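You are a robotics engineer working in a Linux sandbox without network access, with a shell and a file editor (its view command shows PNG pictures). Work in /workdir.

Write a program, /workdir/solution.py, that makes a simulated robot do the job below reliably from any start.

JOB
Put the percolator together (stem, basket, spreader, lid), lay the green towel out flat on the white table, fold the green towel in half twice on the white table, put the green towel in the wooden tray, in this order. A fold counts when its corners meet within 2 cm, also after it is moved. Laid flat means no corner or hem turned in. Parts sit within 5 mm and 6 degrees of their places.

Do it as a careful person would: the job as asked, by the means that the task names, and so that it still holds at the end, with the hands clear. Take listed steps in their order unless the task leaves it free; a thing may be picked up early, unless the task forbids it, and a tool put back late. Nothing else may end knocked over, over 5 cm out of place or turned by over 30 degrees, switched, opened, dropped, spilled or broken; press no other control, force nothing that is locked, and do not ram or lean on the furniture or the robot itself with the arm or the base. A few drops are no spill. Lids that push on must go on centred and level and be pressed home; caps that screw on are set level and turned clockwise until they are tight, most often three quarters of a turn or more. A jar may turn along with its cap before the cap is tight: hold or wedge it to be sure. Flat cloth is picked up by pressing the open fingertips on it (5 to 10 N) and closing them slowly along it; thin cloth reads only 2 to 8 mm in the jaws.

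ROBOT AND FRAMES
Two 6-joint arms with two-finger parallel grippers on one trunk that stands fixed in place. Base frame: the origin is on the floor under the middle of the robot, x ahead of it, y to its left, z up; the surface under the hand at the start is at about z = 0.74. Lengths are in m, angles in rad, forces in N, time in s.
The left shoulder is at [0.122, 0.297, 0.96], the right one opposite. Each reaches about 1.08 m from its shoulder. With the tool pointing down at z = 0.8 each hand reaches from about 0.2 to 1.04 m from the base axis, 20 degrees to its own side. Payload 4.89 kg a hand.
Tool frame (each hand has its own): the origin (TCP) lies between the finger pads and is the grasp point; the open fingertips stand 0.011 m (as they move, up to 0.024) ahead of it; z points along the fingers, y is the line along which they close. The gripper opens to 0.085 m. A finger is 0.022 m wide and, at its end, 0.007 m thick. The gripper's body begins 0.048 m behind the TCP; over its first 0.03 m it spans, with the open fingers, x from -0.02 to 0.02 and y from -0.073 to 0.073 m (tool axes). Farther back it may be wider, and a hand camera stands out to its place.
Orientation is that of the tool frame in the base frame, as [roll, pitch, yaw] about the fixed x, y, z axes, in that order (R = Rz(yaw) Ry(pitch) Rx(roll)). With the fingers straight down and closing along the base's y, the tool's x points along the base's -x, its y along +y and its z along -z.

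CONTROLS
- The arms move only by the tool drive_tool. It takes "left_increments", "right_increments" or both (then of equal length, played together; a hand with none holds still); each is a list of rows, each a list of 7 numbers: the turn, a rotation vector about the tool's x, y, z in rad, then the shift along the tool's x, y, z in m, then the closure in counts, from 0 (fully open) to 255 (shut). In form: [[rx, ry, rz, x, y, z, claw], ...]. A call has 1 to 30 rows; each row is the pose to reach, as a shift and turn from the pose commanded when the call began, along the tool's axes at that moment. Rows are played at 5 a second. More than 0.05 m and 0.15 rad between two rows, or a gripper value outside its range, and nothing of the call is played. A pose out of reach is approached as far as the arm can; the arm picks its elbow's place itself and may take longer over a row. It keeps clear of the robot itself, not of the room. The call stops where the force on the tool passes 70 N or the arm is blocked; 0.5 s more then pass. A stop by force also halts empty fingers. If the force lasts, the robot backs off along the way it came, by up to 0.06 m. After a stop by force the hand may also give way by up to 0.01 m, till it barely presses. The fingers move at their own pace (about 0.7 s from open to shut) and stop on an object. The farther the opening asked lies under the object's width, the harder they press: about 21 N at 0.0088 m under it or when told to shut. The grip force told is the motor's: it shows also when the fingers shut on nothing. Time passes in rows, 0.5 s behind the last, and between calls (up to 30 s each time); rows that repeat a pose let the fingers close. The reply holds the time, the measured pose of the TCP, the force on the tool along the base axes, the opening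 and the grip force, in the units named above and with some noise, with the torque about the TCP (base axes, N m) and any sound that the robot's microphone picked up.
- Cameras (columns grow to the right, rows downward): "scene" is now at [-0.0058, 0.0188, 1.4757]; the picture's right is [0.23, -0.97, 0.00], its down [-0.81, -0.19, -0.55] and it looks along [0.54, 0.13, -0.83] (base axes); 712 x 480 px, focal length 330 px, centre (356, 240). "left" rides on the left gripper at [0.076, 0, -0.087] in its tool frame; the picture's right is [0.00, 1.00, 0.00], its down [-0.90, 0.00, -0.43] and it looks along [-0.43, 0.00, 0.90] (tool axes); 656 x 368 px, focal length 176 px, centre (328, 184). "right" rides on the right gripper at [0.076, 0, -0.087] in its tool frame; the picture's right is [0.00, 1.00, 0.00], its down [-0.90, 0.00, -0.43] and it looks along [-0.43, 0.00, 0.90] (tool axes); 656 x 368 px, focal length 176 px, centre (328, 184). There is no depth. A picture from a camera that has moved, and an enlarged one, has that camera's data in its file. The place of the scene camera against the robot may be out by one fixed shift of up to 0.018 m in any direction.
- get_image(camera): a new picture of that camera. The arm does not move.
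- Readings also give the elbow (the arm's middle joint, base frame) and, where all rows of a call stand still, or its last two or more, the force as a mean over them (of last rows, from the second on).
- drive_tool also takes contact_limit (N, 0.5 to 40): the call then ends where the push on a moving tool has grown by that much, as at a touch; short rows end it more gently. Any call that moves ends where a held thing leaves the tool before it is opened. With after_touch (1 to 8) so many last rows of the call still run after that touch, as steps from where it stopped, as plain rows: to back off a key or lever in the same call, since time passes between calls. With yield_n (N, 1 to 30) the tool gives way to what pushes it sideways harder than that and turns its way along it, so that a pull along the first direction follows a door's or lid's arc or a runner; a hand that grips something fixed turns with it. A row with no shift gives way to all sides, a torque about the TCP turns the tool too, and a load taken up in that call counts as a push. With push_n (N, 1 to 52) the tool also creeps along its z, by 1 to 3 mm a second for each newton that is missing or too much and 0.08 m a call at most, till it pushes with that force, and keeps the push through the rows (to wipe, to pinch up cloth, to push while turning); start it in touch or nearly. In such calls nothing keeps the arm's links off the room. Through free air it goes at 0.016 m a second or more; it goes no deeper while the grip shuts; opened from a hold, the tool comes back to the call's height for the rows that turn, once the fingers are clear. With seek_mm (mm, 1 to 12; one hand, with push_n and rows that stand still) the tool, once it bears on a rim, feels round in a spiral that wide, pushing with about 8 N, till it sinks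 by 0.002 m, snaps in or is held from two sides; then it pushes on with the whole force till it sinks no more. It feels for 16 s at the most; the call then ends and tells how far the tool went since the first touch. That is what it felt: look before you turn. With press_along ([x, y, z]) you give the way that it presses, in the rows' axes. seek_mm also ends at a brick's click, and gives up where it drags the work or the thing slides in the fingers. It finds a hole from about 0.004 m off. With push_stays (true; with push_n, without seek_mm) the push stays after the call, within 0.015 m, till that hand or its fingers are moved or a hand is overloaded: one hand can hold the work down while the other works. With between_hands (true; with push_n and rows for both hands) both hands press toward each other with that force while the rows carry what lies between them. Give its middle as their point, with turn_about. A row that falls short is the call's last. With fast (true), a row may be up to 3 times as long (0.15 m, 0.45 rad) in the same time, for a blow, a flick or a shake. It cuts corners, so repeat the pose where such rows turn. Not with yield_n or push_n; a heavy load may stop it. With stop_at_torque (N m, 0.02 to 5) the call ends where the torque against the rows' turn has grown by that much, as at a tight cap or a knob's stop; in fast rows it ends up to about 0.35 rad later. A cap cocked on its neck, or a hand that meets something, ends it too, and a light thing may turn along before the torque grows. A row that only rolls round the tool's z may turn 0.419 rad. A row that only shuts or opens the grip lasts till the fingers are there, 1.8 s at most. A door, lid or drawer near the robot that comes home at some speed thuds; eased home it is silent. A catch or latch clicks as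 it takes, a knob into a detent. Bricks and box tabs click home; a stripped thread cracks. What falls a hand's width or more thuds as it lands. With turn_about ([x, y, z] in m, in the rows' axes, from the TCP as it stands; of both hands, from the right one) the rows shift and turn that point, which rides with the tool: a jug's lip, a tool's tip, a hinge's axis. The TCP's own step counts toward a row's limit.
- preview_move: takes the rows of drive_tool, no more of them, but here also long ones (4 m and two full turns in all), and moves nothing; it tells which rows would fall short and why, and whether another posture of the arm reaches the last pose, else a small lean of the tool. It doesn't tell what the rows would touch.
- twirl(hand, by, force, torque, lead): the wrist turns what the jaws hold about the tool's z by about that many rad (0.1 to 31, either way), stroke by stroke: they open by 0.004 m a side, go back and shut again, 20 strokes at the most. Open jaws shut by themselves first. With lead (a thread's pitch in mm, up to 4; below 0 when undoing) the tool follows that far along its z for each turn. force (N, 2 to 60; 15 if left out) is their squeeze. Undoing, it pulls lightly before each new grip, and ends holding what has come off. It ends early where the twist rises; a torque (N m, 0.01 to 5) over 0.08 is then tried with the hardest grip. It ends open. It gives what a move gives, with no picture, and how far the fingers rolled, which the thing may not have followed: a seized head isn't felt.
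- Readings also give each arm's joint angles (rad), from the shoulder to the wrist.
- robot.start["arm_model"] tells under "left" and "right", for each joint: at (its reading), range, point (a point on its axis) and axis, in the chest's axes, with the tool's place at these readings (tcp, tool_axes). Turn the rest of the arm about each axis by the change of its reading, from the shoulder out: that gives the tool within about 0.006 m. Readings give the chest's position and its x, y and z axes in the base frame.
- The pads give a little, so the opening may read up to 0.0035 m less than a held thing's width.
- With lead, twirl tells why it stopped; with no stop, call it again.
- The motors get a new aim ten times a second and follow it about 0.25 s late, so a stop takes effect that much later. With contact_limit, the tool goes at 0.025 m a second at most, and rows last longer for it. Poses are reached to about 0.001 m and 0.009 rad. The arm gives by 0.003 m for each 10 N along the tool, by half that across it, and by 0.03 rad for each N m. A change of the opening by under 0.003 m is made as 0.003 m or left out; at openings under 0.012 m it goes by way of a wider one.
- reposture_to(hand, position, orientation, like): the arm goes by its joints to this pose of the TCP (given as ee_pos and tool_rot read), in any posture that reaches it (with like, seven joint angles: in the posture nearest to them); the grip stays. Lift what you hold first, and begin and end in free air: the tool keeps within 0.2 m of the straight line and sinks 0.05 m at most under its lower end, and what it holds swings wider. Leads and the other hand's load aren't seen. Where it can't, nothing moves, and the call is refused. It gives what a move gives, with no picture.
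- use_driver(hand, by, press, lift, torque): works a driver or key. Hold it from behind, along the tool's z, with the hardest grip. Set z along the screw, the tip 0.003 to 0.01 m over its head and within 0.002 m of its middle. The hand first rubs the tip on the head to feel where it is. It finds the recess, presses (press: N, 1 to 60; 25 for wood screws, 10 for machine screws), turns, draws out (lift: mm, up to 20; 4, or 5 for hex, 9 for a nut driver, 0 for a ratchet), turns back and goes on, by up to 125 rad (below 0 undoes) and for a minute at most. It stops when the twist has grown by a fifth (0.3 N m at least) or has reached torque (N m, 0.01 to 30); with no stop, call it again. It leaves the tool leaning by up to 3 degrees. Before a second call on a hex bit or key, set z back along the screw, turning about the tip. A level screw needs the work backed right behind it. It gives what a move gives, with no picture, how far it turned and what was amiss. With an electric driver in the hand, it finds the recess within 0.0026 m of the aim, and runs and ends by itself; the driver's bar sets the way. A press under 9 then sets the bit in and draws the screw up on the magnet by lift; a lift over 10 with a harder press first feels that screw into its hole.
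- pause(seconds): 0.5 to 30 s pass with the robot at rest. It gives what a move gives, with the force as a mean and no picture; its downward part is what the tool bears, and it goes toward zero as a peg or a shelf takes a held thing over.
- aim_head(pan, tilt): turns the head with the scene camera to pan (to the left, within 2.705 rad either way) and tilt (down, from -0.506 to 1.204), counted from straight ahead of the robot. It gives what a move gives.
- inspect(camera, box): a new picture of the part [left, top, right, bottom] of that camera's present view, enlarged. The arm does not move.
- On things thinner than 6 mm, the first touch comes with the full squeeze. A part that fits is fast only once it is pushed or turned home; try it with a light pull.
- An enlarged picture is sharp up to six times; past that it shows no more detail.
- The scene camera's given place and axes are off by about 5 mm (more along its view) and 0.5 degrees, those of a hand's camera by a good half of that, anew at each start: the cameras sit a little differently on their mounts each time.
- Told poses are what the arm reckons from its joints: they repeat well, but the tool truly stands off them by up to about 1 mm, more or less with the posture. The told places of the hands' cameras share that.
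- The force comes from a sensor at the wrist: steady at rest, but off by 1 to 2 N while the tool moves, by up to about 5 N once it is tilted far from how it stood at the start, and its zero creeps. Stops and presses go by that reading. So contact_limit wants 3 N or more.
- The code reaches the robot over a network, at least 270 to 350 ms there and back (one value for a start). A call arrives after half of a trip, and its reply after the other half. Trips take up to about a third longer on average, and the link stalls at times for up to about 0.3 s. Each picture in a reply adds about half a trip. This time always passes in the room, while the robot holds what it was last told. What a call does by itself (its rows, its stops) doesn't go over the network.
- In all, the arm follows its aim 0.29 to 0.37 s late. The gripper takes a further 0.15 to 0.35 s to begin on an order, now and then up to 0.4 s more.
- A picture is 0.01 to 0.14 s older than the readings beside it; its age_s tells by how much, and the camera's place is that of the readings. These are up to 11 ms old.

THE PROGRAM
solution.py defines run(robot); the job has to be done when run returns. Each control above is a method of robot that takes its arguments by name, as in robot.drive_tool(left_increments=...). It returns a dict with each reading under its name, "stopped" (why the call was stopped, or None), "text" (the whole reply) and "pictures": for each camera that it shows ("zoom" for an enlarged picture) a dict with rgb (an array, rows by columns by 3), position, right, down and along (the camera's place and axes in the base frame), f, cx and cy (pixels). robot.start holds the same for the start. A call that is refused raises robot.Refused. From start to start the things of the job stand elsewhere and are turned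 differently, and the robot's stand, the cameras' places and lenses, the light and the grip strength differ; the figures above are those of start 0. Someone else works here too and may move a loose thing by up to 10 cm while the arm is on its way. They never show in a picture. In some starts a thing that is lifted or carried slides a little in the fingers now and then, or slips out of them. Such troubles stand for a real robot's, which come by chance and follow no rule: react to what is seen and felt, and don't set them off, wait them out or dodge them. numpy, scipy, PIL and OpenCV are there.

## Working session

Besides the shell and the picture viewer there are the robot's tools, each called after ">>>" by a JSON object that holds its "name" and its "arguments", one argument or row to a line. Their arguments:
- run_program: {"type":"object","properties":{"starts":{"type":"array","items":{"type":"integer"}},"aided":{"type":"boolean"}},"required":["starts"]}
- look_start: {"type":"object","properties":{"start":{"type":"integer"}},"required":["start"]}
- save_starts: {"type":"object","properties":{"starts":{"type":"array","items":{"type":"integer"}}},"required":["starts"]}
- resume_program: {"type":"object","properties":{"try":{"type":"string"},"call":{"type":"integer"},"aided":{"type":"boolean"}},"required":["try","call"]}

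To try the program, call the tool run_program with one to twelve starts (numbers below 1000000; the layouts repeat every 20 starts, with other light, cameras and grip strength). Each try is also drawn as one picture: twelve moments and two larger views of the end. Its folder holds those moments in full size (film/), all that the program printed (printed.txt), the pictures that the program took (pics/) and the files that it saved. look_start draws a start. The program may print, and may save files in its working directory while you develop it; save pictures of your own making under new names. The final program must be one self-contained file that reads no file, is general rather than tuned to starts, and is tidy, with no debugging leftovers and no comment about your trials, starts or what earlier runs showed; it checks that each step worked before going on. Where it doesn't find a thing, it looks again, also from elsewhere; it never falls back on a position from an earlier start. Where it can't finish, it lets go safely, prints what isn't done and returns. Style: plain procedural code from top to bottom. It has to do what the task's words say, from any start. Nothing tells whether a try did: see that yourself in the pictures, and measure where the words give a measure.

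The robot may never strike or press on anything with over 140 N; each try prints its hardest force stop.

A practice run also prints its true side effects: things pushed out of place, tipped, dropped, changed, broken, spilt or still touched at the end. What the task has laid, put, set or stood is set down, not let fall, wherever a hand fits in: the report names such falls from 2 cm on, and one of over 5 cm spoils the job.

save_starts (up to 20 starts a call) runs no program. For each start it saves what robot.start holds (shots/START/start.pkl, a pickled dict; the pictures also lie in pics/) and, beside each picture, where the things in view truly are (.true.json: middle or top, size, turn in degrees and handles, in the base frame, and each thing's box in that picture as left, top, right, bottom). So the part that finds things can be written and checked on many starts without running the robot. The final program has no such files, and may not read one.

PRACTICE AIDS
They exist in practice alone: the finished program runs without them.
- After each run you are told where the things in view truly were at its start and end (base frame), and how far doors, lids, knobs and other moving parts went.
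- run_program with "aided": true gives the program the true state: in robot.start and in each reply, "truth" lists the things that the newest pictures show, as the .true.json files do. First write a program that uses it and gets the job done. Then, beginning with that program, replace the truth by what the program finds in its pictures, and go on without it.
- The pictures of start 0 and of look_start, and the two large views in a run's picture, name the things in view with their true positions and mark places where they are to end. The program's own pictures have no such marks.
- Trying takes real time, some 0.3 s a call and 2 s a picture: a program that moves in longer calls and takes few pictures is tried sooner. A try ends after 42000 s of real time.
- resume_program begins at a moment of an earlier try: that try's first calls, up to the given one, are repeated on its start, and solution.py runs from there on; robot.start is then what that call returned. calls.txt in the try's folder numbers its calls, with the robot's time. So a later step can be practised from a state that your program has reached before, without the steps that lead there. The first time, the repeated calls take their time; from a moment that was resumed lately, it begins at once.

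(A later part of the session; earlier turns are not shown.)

View /workdir/tmp/b.png

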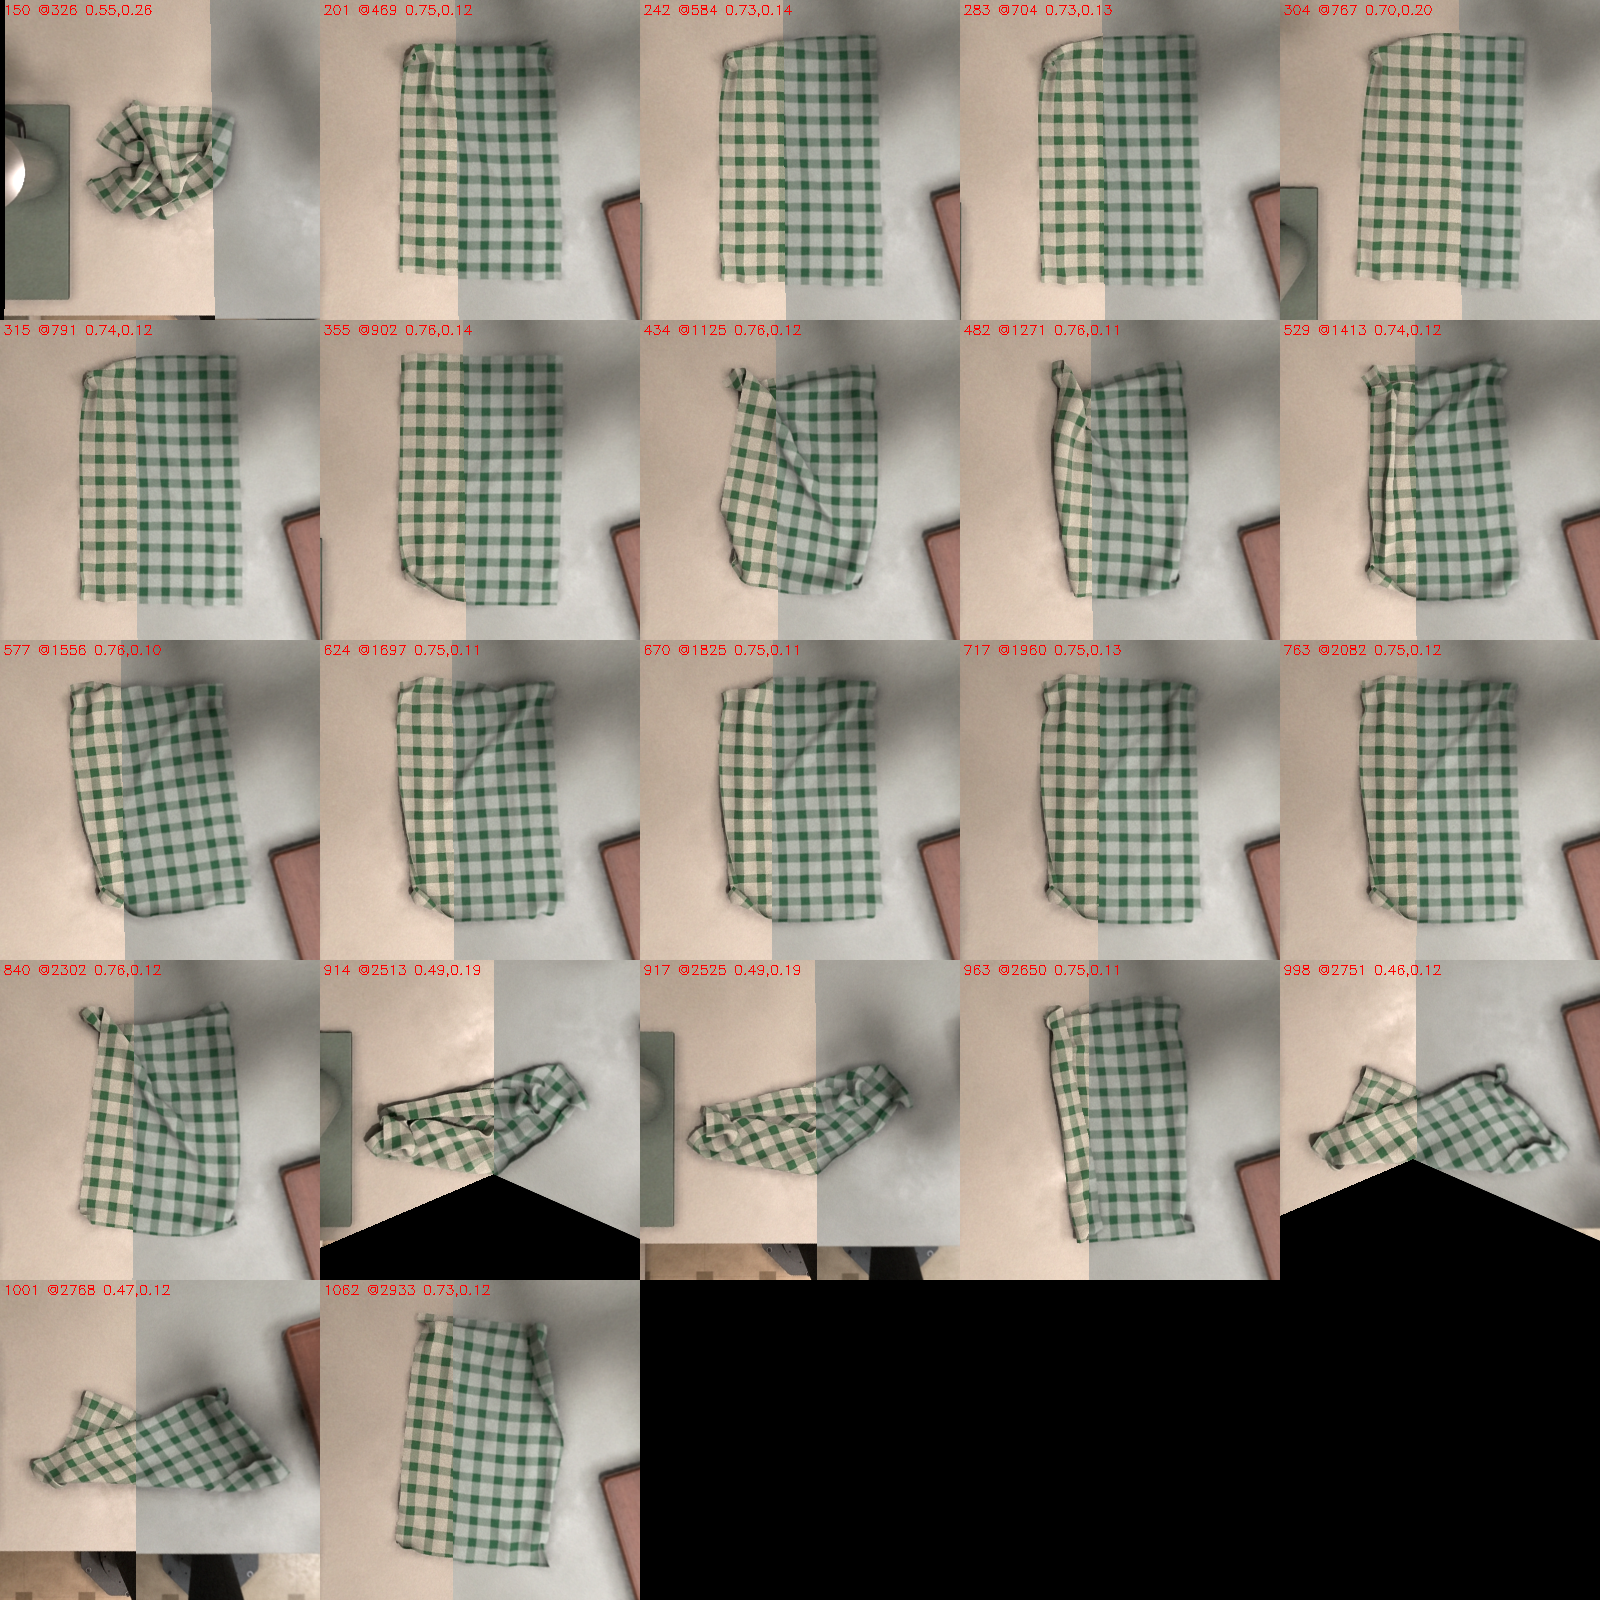

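View /workdir/tmp/c.png

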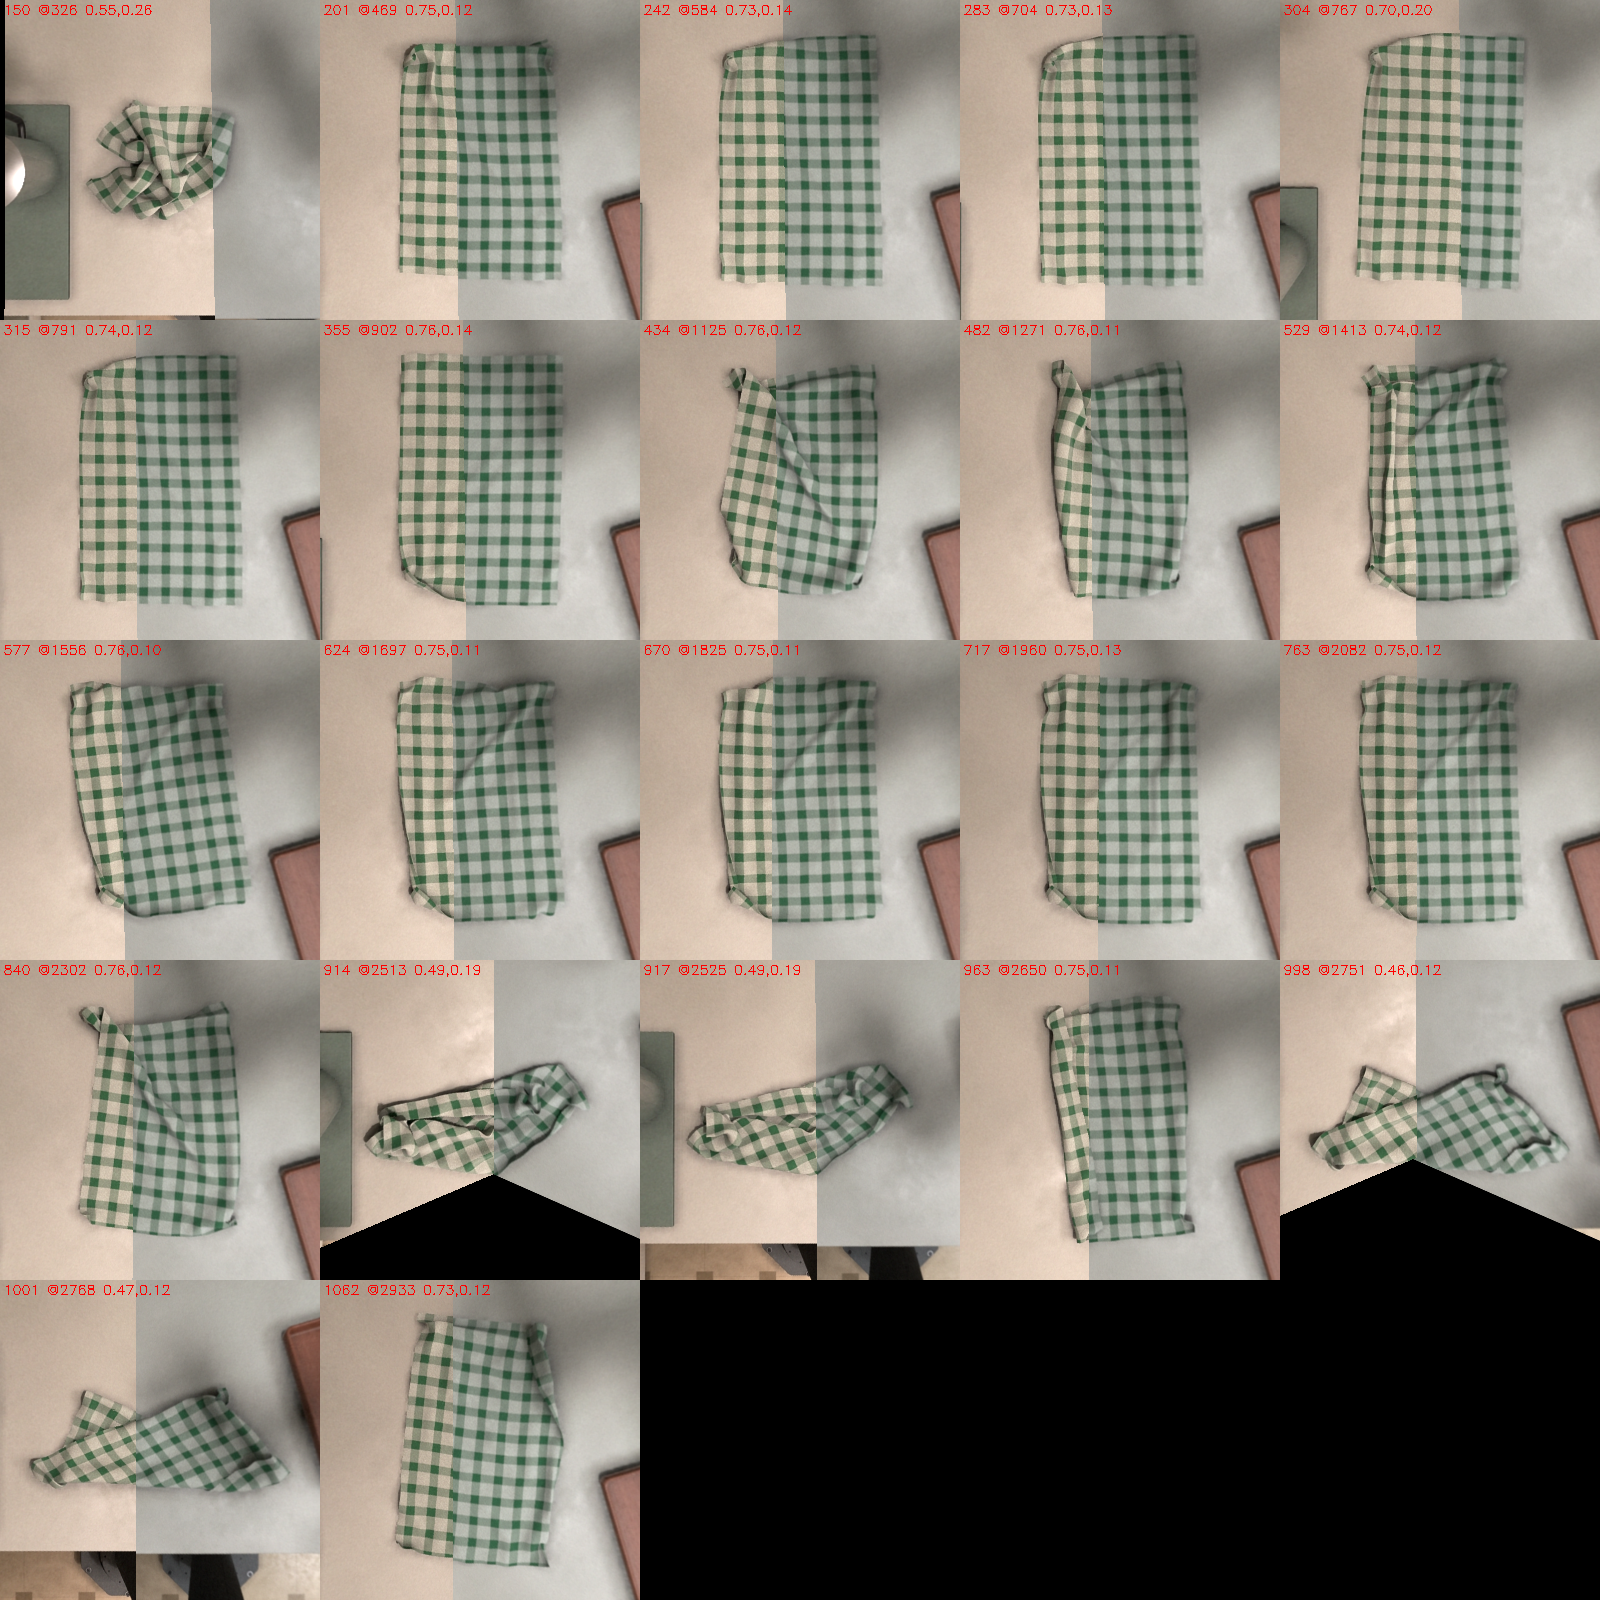

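View /workdir/tmp/a.png

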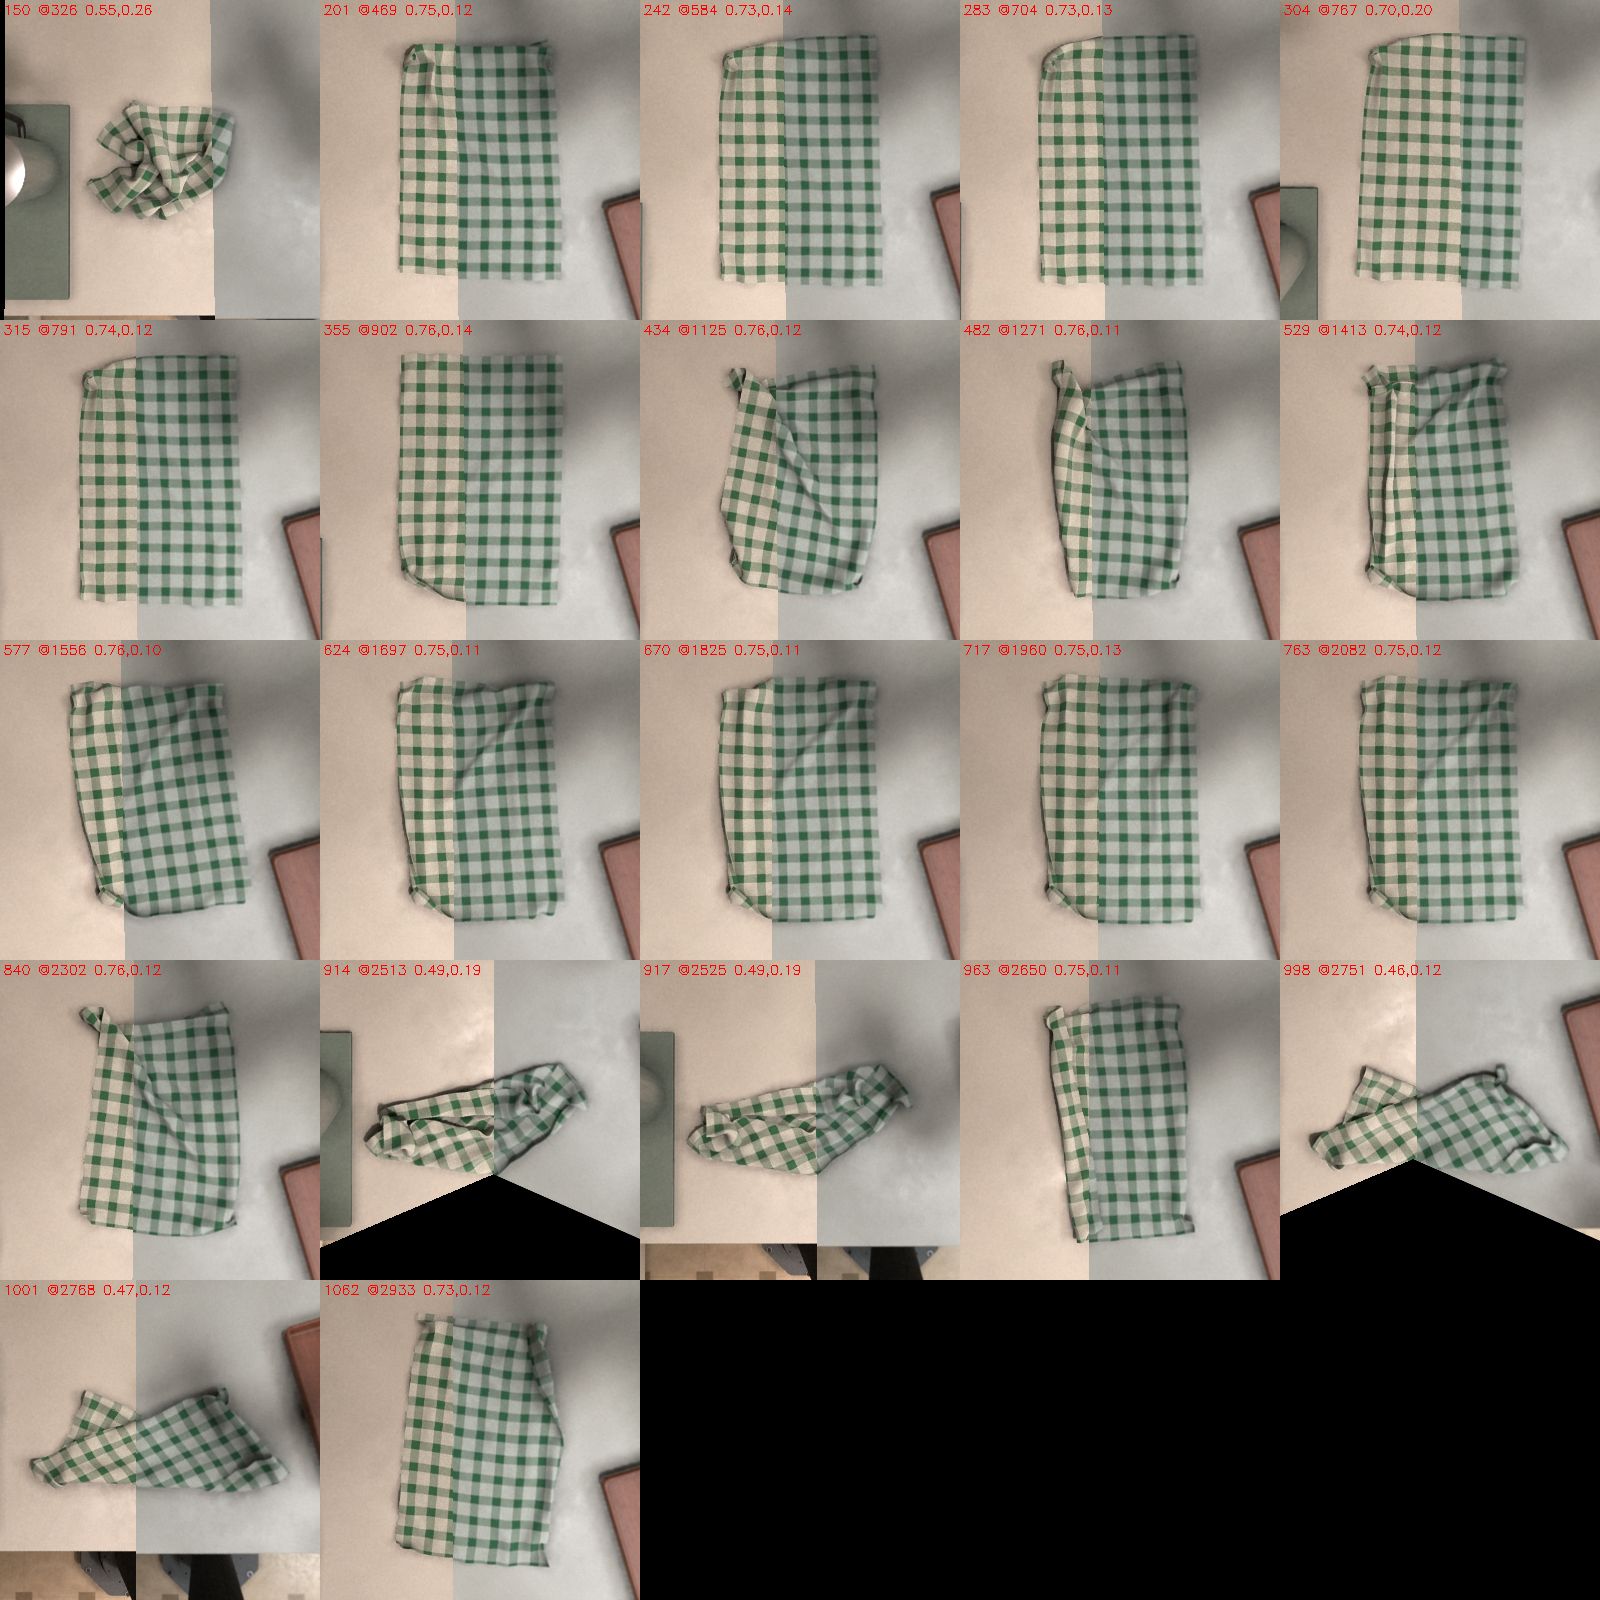

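```bash
cd /workdir && ls && wc -l src/*.py && cat src/f_flatten.py
```

```text
dev
pics
runs
shots
solution.py
src
src_097
src_098
start0
tmp
   253 src/a_motion.py
   260 src/b_seeing.py
   276 src/c_percolator.py
   113 src/c_stem.py
   158 src/d_cloth_seeing.py
   309 src/e_cloth_moves.py
    83 src/e_hems.py
   218 src/f_flatten.py
   253 src/g_fold.py
    51 src/z_run.py
  1974 total


# ---------------------------------------------------------------- laying the towel flat

INSET_ALONG, INSET_ACROSS = 0.032, 0.011  # where a corner is pinched: along one hem, and in from it
DRAG = 0.15  # how far the towel is drawn toward the robot before the first fold


def room_at_hem(sheet):
    """The least room for taking the towel's near hem, beginning with either hand, and for laying it down at the far one."""
    corners, u = sheet['corners'], heading(sheet['turn'])
    steps = [{h: (edge_pose(SIDE[h], corners[i] - s * u, 0.02, u, lean), 0) for h, i in zip(HANDS, ends)} for ends, s, lean in (((3, 0), DRAG - 0.02, -0.1), ((2, 1), DRAG, 0.25))]
    for hand in HANDS:
        _, there, back = hem_taking(sheet, hand)
        steps += there[::3] + back[::3]
    return min(room_for(steps), room_round(corners))


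def room_round(corners):
    return clear_of_things(np.linspace(corners, np.roll(corners, 1, 0), 8)).min() - 0.01


def find_work_place():
    """Notes the middle of the bare lane between the board and the tray, and the spot where the flat towel is handled best."""
    edges = [S[k]['at'][1] - side * np.abs(heading(S[k]['turn'])[::-1]) @ S[k]['size'] / 2 for k, side in (('board', 1), ('tray', -1))]
    S['middle'] = np.array([max(0.55, S['table']['at'][0] - 0.15), np.mean(edges)])
    spots = np.mgrid[0.73:0.77:0.015, -0.06:0.04:0.015, 0:1].reshape(3, -1).T + [0, S['middle'][1], 0]
    S['spot'] = max(spots, key=lambda spot: room_at_hem(lying(FLAT, spot)))[:2]


def look_at_towel(near, height=0.002):
    """The dye map from both hands' cameras, side by side over the towel, which is first looked for near this point."""
    z, radius = 1.1, 0.22
    for _ in range(4):
        spots = {h: np.array([near[0], S['middle'][1] + SIDE[h] * 0.12]) for h in HANDS}
        bring({h: camera_over(h, spots[h], z, SIDE[h] * QUARTER) for h in HANDS})
        cloth = dye_map([picture(h, np.append(spots[h] + [0, SIDE[h] * 0.04], TABLE), radius) for h in HANDS], TABLE + height)
        if len(cloth['points']) < 1500:
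            near, z, radius = S['middle'], 1.2, 0.5
        elif z > 1.1 or abs(cloth['points'][:, 0].mean() - near[0]) > 0.1:
            near, z, radius = cloth['points'].mean(0), 1.1, 0.22
        else:
            return cloth
    raise Unfinished('the towel was not found on the table')


def corner_pinches(hand, cloth, corner, lengthwise, free=room_beside):
    """The poses for pinching a corner along either hem, each with its worth: more along the long hem, which runs about
    lengthwise, and less where the arm is cramped or other cloth lies by that hem."""
    pinches = []
    for along, across in (corner['hems'], corner['hems'][::-1]):
        xy, point = corner['at'] + INSET_ALONG * along + INSET_ACROSS * across, bearing(-along - across)
        outside = -np.sign(perp(along) @ across) * perp(along)
        crowded = dye_at(cloth, corner['at'] + np.mgrid[0.02:0.075:12j, 0.008:0.024:5j].T @ [along, outside]).mean()
        worth = corner['score'] + 0.12 * ((along - across) @ lengthwise > 0) - min(crowded, 0.15) - 10 * np.clip(0.035 - clear_of_things(xy), 0, 0.03)
        for yaw in wrap(bearing(along) + QUARTER * np.array([-1, 1])):
            q = max((pointing(xy, 0.005, yaw, lean * heading(yaw)) for lean in (0, -0.14, 0.14, -0.28, 0.28)), key=lambda p: min(0.025, free(hand, p)))
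            cramped = 10 * max(0, 0.02 - free(hand, q)) + 0.02 * abs(yaw - SIDE[hand] * 0.5) + 0.05 * max(0, abs(yaw + wrap(SIDE[hand] * QUARTER - point)) - 2.2)
            if free(hand, q) > 0.003 and inset(S['tray'], xy) < -0.045:
                pinches.append({'worth': worth - cramped - 0.2 * np.hypot(*q[4:]), 'hand': hand, 'pose': q, 'point': point, 'score': corner['score']})
    return pinches


def trail_out(hand, way):
    """Lets the towel hang from one hand, and draws it out on the table for the other one."""
    base = np.array([0.06, -0.42 * SIDE[hand]])

    def wish(middles, way):
        far = [np.linalg.norm(middles + s * heading(way) - base, axis=1) for s in (-0.25, 0.0)]
        return 10 * np.maximum(0, np.maximum(*far) - 0.82) + 10 * np.maximum(0, 0.36 - far[0]) + 0.3 * (1 - SIDE[hand] * math.sin(way)) + 3 * max(0, -SIDE[hand] * math.sin(way))
    return lay([present_hold([hand], way)], 0.5, 0.2, wish, 0.015)


def in_the_middle(middles, way):
    far = np.hypot(middles[:, 0] - 0.06 * math.cos(way) - 0.06, np.abs(middles[:, 1] - 0.06 * math.sin(way)) + 0.42)
    return 0.5 * np.linalg.norm(middles - S['middle'], axis=1) + 5 * np.maximum(0, far - 0.8) + 0.3 * abs(math.sin(way)) + 0.1 * math.cos(way) + 0.1


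def onto_the_spot(middles, way):
    return 3 * np.linalg.norm(middles + [0.02, 0] - S['spot'], axis=1) + 3 * abs(wrap(way))


def hang_out(pinches):
    """With these pinches in the hands, draws the towel taut and lays it down: onto its spot if no more than a short hem runs
    between them. Gives the way that it was laid, or None, and the span between the hands."""
    line = unit(tip('left')[:2] - tip('right')[:2])
    hold = present_hold(HANDS, bearing(line) - QUARTER)
    outward = {h: wrap(bearing(SIDE[h] * line) - p['point'] + p['pose'][3] - here(h)[3]) for h, p in pinches.items()}
    hold['hands'] = {h: (beside, yaw + np.clip(outward[h], -0.8, 0.8)) for h, (beside, yaw) in hold['hands'].items()}
    hold, span = stretch(hold)
    if not has_cloth(*HANDS) or not 0.15 < span < 0.545:
        return None, span
    if span < SHORT:
        return lay([hold, reverse(hold)], LONG - 0.045, SHORT, onto_the_spot, 0.008), span
    return lay([hold, reverse(hold)], SHORT - 0.045, SHORT, in_the_middle, 0.05), span


def next_pinch(hand, way, spot):
    """Looks at the towel that the other hand has drawn out this way, alone or (with a spot to look at) together with this one.
    Gives the best pinch at a corner that it trails, or None."""
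    held, alone = tip(other(hand))[:2], spot is None
    spot = held - 0.36 * heading(way) if alone else spot
    bring({hand: camera_over(hand, spot, 1.12, SIDE[hand] * QUARTER, room_beside)})
    cloth = dye_map([picture(hand, np.append(spot, TABLE), 0.25 if alone else 0.33)])
    if len(cloth['points']) < 500:
        return None
    end, corners = far_tip(cloth, held), find_corners(cloth)
    dbg_corners(cloth, corners + [end])
    if alone:
        corners = [c for c in corners + [end] if apart(c['at'], end['at']) < 0.025 and apart(end['at'], held) > 0.3]
    else:
        corners = [dict(c, score=c['score'] + 0.2 * (apart(c['at'], held) < 0.31)) for c in corners
                   if c['score'] > 0.62 and (held - c['at']) @ heading(way) > 0.07 and apart(c['at'], held) > 0.19]
    pinches = [p for c in corners for p in corner_pinches(hand, cloth, c, (held - c['at']) * (apart(c['at'], held) - 0.31))]
    return max(pinches, key=lambda p: p['worth'], default=None)


def open_by_corners(cloth):
    """Takes the towel hand over hand till it is laid down by a short hem. Drawn out by any point, it trails a corner; laid down
    by these two, it trails that corner's neighbours. Of two opposite corners, the one that lay more open is kept."""
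    corners = find_corners(cloth)[:4] + [far_tip(cloth, S['middle'] + 0.5 * heading(a)) for a in np.arange(4) * QUARTER]
    dbg_corners(cloth, corners)
    pinches = [p for h in HANDS for c in corners for p in corner_pinches(h, cloth, c, (cloth['points'].mean(0) - c['at']) * (cloth['spread'] > 0.45), room)]
    if not pinches:
        raise Unfinished('the towel lies out of reach')
    best, spot = max(pinches, key=lambda p: p['worth'] - 0.02 * SIDE[p['hand']]), None
    dbg('  first', best)
    held, hand = {best['hand']: best}, other(best['hand'])
    park(hand)
    way = trail_out(best['hand'], best['point']) if take_hold(best['hand'], best['pose']) else None
    for _ in range(4):
        held[hand] = way is not None and next_pinch(hand, way, spot)
        dbg('  next', held[hand])
        if not (held[hand] and take_hold(hand, held[hand]['pose'])):
            return
        way, span = hang_out(held)
        if way is not None and span < SHORT:
            open_out({h: heading(way) for h in HANDS}, 0.045)
        if way is None or span < SHORT:
            return
        hand = min(HANDS, key=lambda h: held[h]['score']) if span > LONG else other(hand)
        spot = 0.4 * tip(hand)[:2] + 0.6 * tip(other(hand))[:2] - 0.15 * heading(way)
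        put_down([hand])


def find_near_hem(cloth):
    """The towel as it would lie if it were all as flat as its near hem; None unless that hem lies open."""
    points = cloth['points']
    at, _, right, fit = find_end(cloth, FLAT, points[points[:, 0] < points[:, 0].min() + 0.09].mean(0) - [0.03, 0], np.pi, 55)
    corners = at + np.outer(CORNERS[:, 0] > 0, LONG * perp(unit(right))) - np.outer(CORNERS[:, 1], SHORT / 2 * right)
    dbg('  near hem', fit, corners[0], corners[3])
    return {'at': corners.mean(0), 'turn': bearing(perp(right)), 'size': FLAT, 'corners': corners, 'cloth': cloth} if fit > 0.88 else None


def lay_again(way):
    """Lets the towel hang by the hem that the hands hold, and lays it down toward the robot (way -1) or, end for end, away from it (way 1)."""
    half, u = apart(tip('left'), tip('right')) / 2, np.array([1.0, 0.0])

    def laying(middle):
        end = middle + way * (LONG / 2 - 0.021) * u
        return [{h: easy_edge_pose(h, end + [-way * s, SIDE[h] * half], height, u, -way * np.interp(s, [0, 0.3], [0.3, 0])) for h in HANDS}
                for s, height in lay_profile(LONG - 0.021, 0.014)]

    def cost(middle):
        keys, corners = laying(middle), middle + CORNERS * [LONG / 2 - 0.06, SHORT / 2]
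        off = {h: shifted(q, [0.02 * way]) for h, q in keys[-1].items()}
        return apart(middle, S['spot']) - 10 * min(0.018, room_round(corners), *(margin(key) for key in (keys[0], keys[3], off)))
    middle = min(np.mgrid[0.56:0.71:0.02, -0.06:0.061:0.03].reshape(2, -1).T + [0, S['middle'][1]], key=cost)
    keys = laying(middle)
    dbg('  lay again', way, middle, min(margin(key) for key in keys))
    if follow(keys[:1], step=0.03, turn=0.1, hold=5) and follow(keys[1:], step=0.025, turn=0.1, hold=1) and has_cloth(*HANDS):
        let_slip(way * u)
        dbg_scene('again')
        slide({'at': middle, 'turn': 0, 'size': FLAT}, [[*S['spot'], 0]], 0.045, 0.12)


def smooth(corners, i, layers, rolled=False):
    """Strokes a corner outward, so that a tip that curls up is laid down; one that is rolled in is first unrolled."""
    out = unit(unit(corners[i] - corners[i - 1]) + unit(corners[i] - corners[i - 3]))
    stroke = [(-0.055, 0.025), (-0.05, 0.001 + 0.002 * layers), (0.02, 0.001 + 0.002 * layers), (0.02, 0.05)]
    if rolled:
        stroke[:0] = [(-0.07, 0.03), (-0.065, 0.004), (-0.032, 0.004), (0.0, 0.024), (0.0, 0.04), (-0.05, 0.04), (-0.045, 0.01), (0.015, 0.01), (0.015, 0.035), (-0.05, 0.035)]
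    ways = [(h, [reaching(h, corners[i] + s * out, height, yaw, 0.53) for s, height in stroke]) for h in HANDS for yaw in (-QUARTER, QUARTER)]
    hand, keys = max(ways, key=lambda t: min(0.025, *(room(t[0], q) for q in t[1])) + 0.005 * SIDE[t[0]] * out[1] - 0.001 * SIDE[t[0]] * t[1][0][3])
    keys = [shifted(q, np.abs(axes(q)[2]) @ [0.011, 0.007, 0] * UP) for q in keys]
    if min(room_beside(hand, q) for q in keys) < 0.02:
        park(other(hand))
    if min(room_beside(hand, q) for q in keys) > 0 and clear_of_things(corners[i] + 0.02 * out) > 0.015 and bring({hand: at_height(keys[0], TABLE + 0.08)}, 0.0):
        move({hand: keys}, step=0.012)
        dbg_snap(hand, 'smoothed')


def lay_flat():
    """Works on the towel till it lies flat on its spot with nothing turned in. Gives its rectangle."""
    near, laid, smoothed = S['middle'], 0, False
    for _ in range(20):
        cloth = look_at_towel(near)
        dbg('LOOK', _, '#%d' % S['n'], 'spread', cloth['spread'])
        near, sheet = S['spot'], cloth['spread'] > 0.55 and find_near_hem(cloth)
        if sheet and cloth['spread'] > 0.88:
            sheet = fit_sheet(cloth)
        flawed = sheet['flaws'] > 1 + 0.3 * (laid > 2) if sheet and 'flaws' in sheet else np.ones((4, 20), bool)
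        if not sheet or laid > 4:
            open_by_corners(cloth)
            laid, smoothed = 0, False
        elif room_at_hem(sheet) < min(0.005, room_at_hem(lying(FLAT, np.append(S['spot'], 0))) - 0.015):
            slide(sheet, [[*S['spot'], 0]], 0.045, 0.12)
        elif smoothed and not flawed.any():
            return sheet
        elif laid and not smoothed and not flawed[:, 5:16].any():
            for i in np.argsort(-np.maximum(sheet['flaws'][:, 0], 0.6), kind='stable'):
                smooth(sheet['corners'], i, 1, sheet['flaws'][i, 0] > 1)
            smoothed = True
        elif take_hem(sheet, 'left'):
            lay_again(1 if smoothed or laid == 2 else -1)
            laid, smoothed = laid + 1, False
        put_down()
    raise Unfinished('the towel does not lie flat')
```

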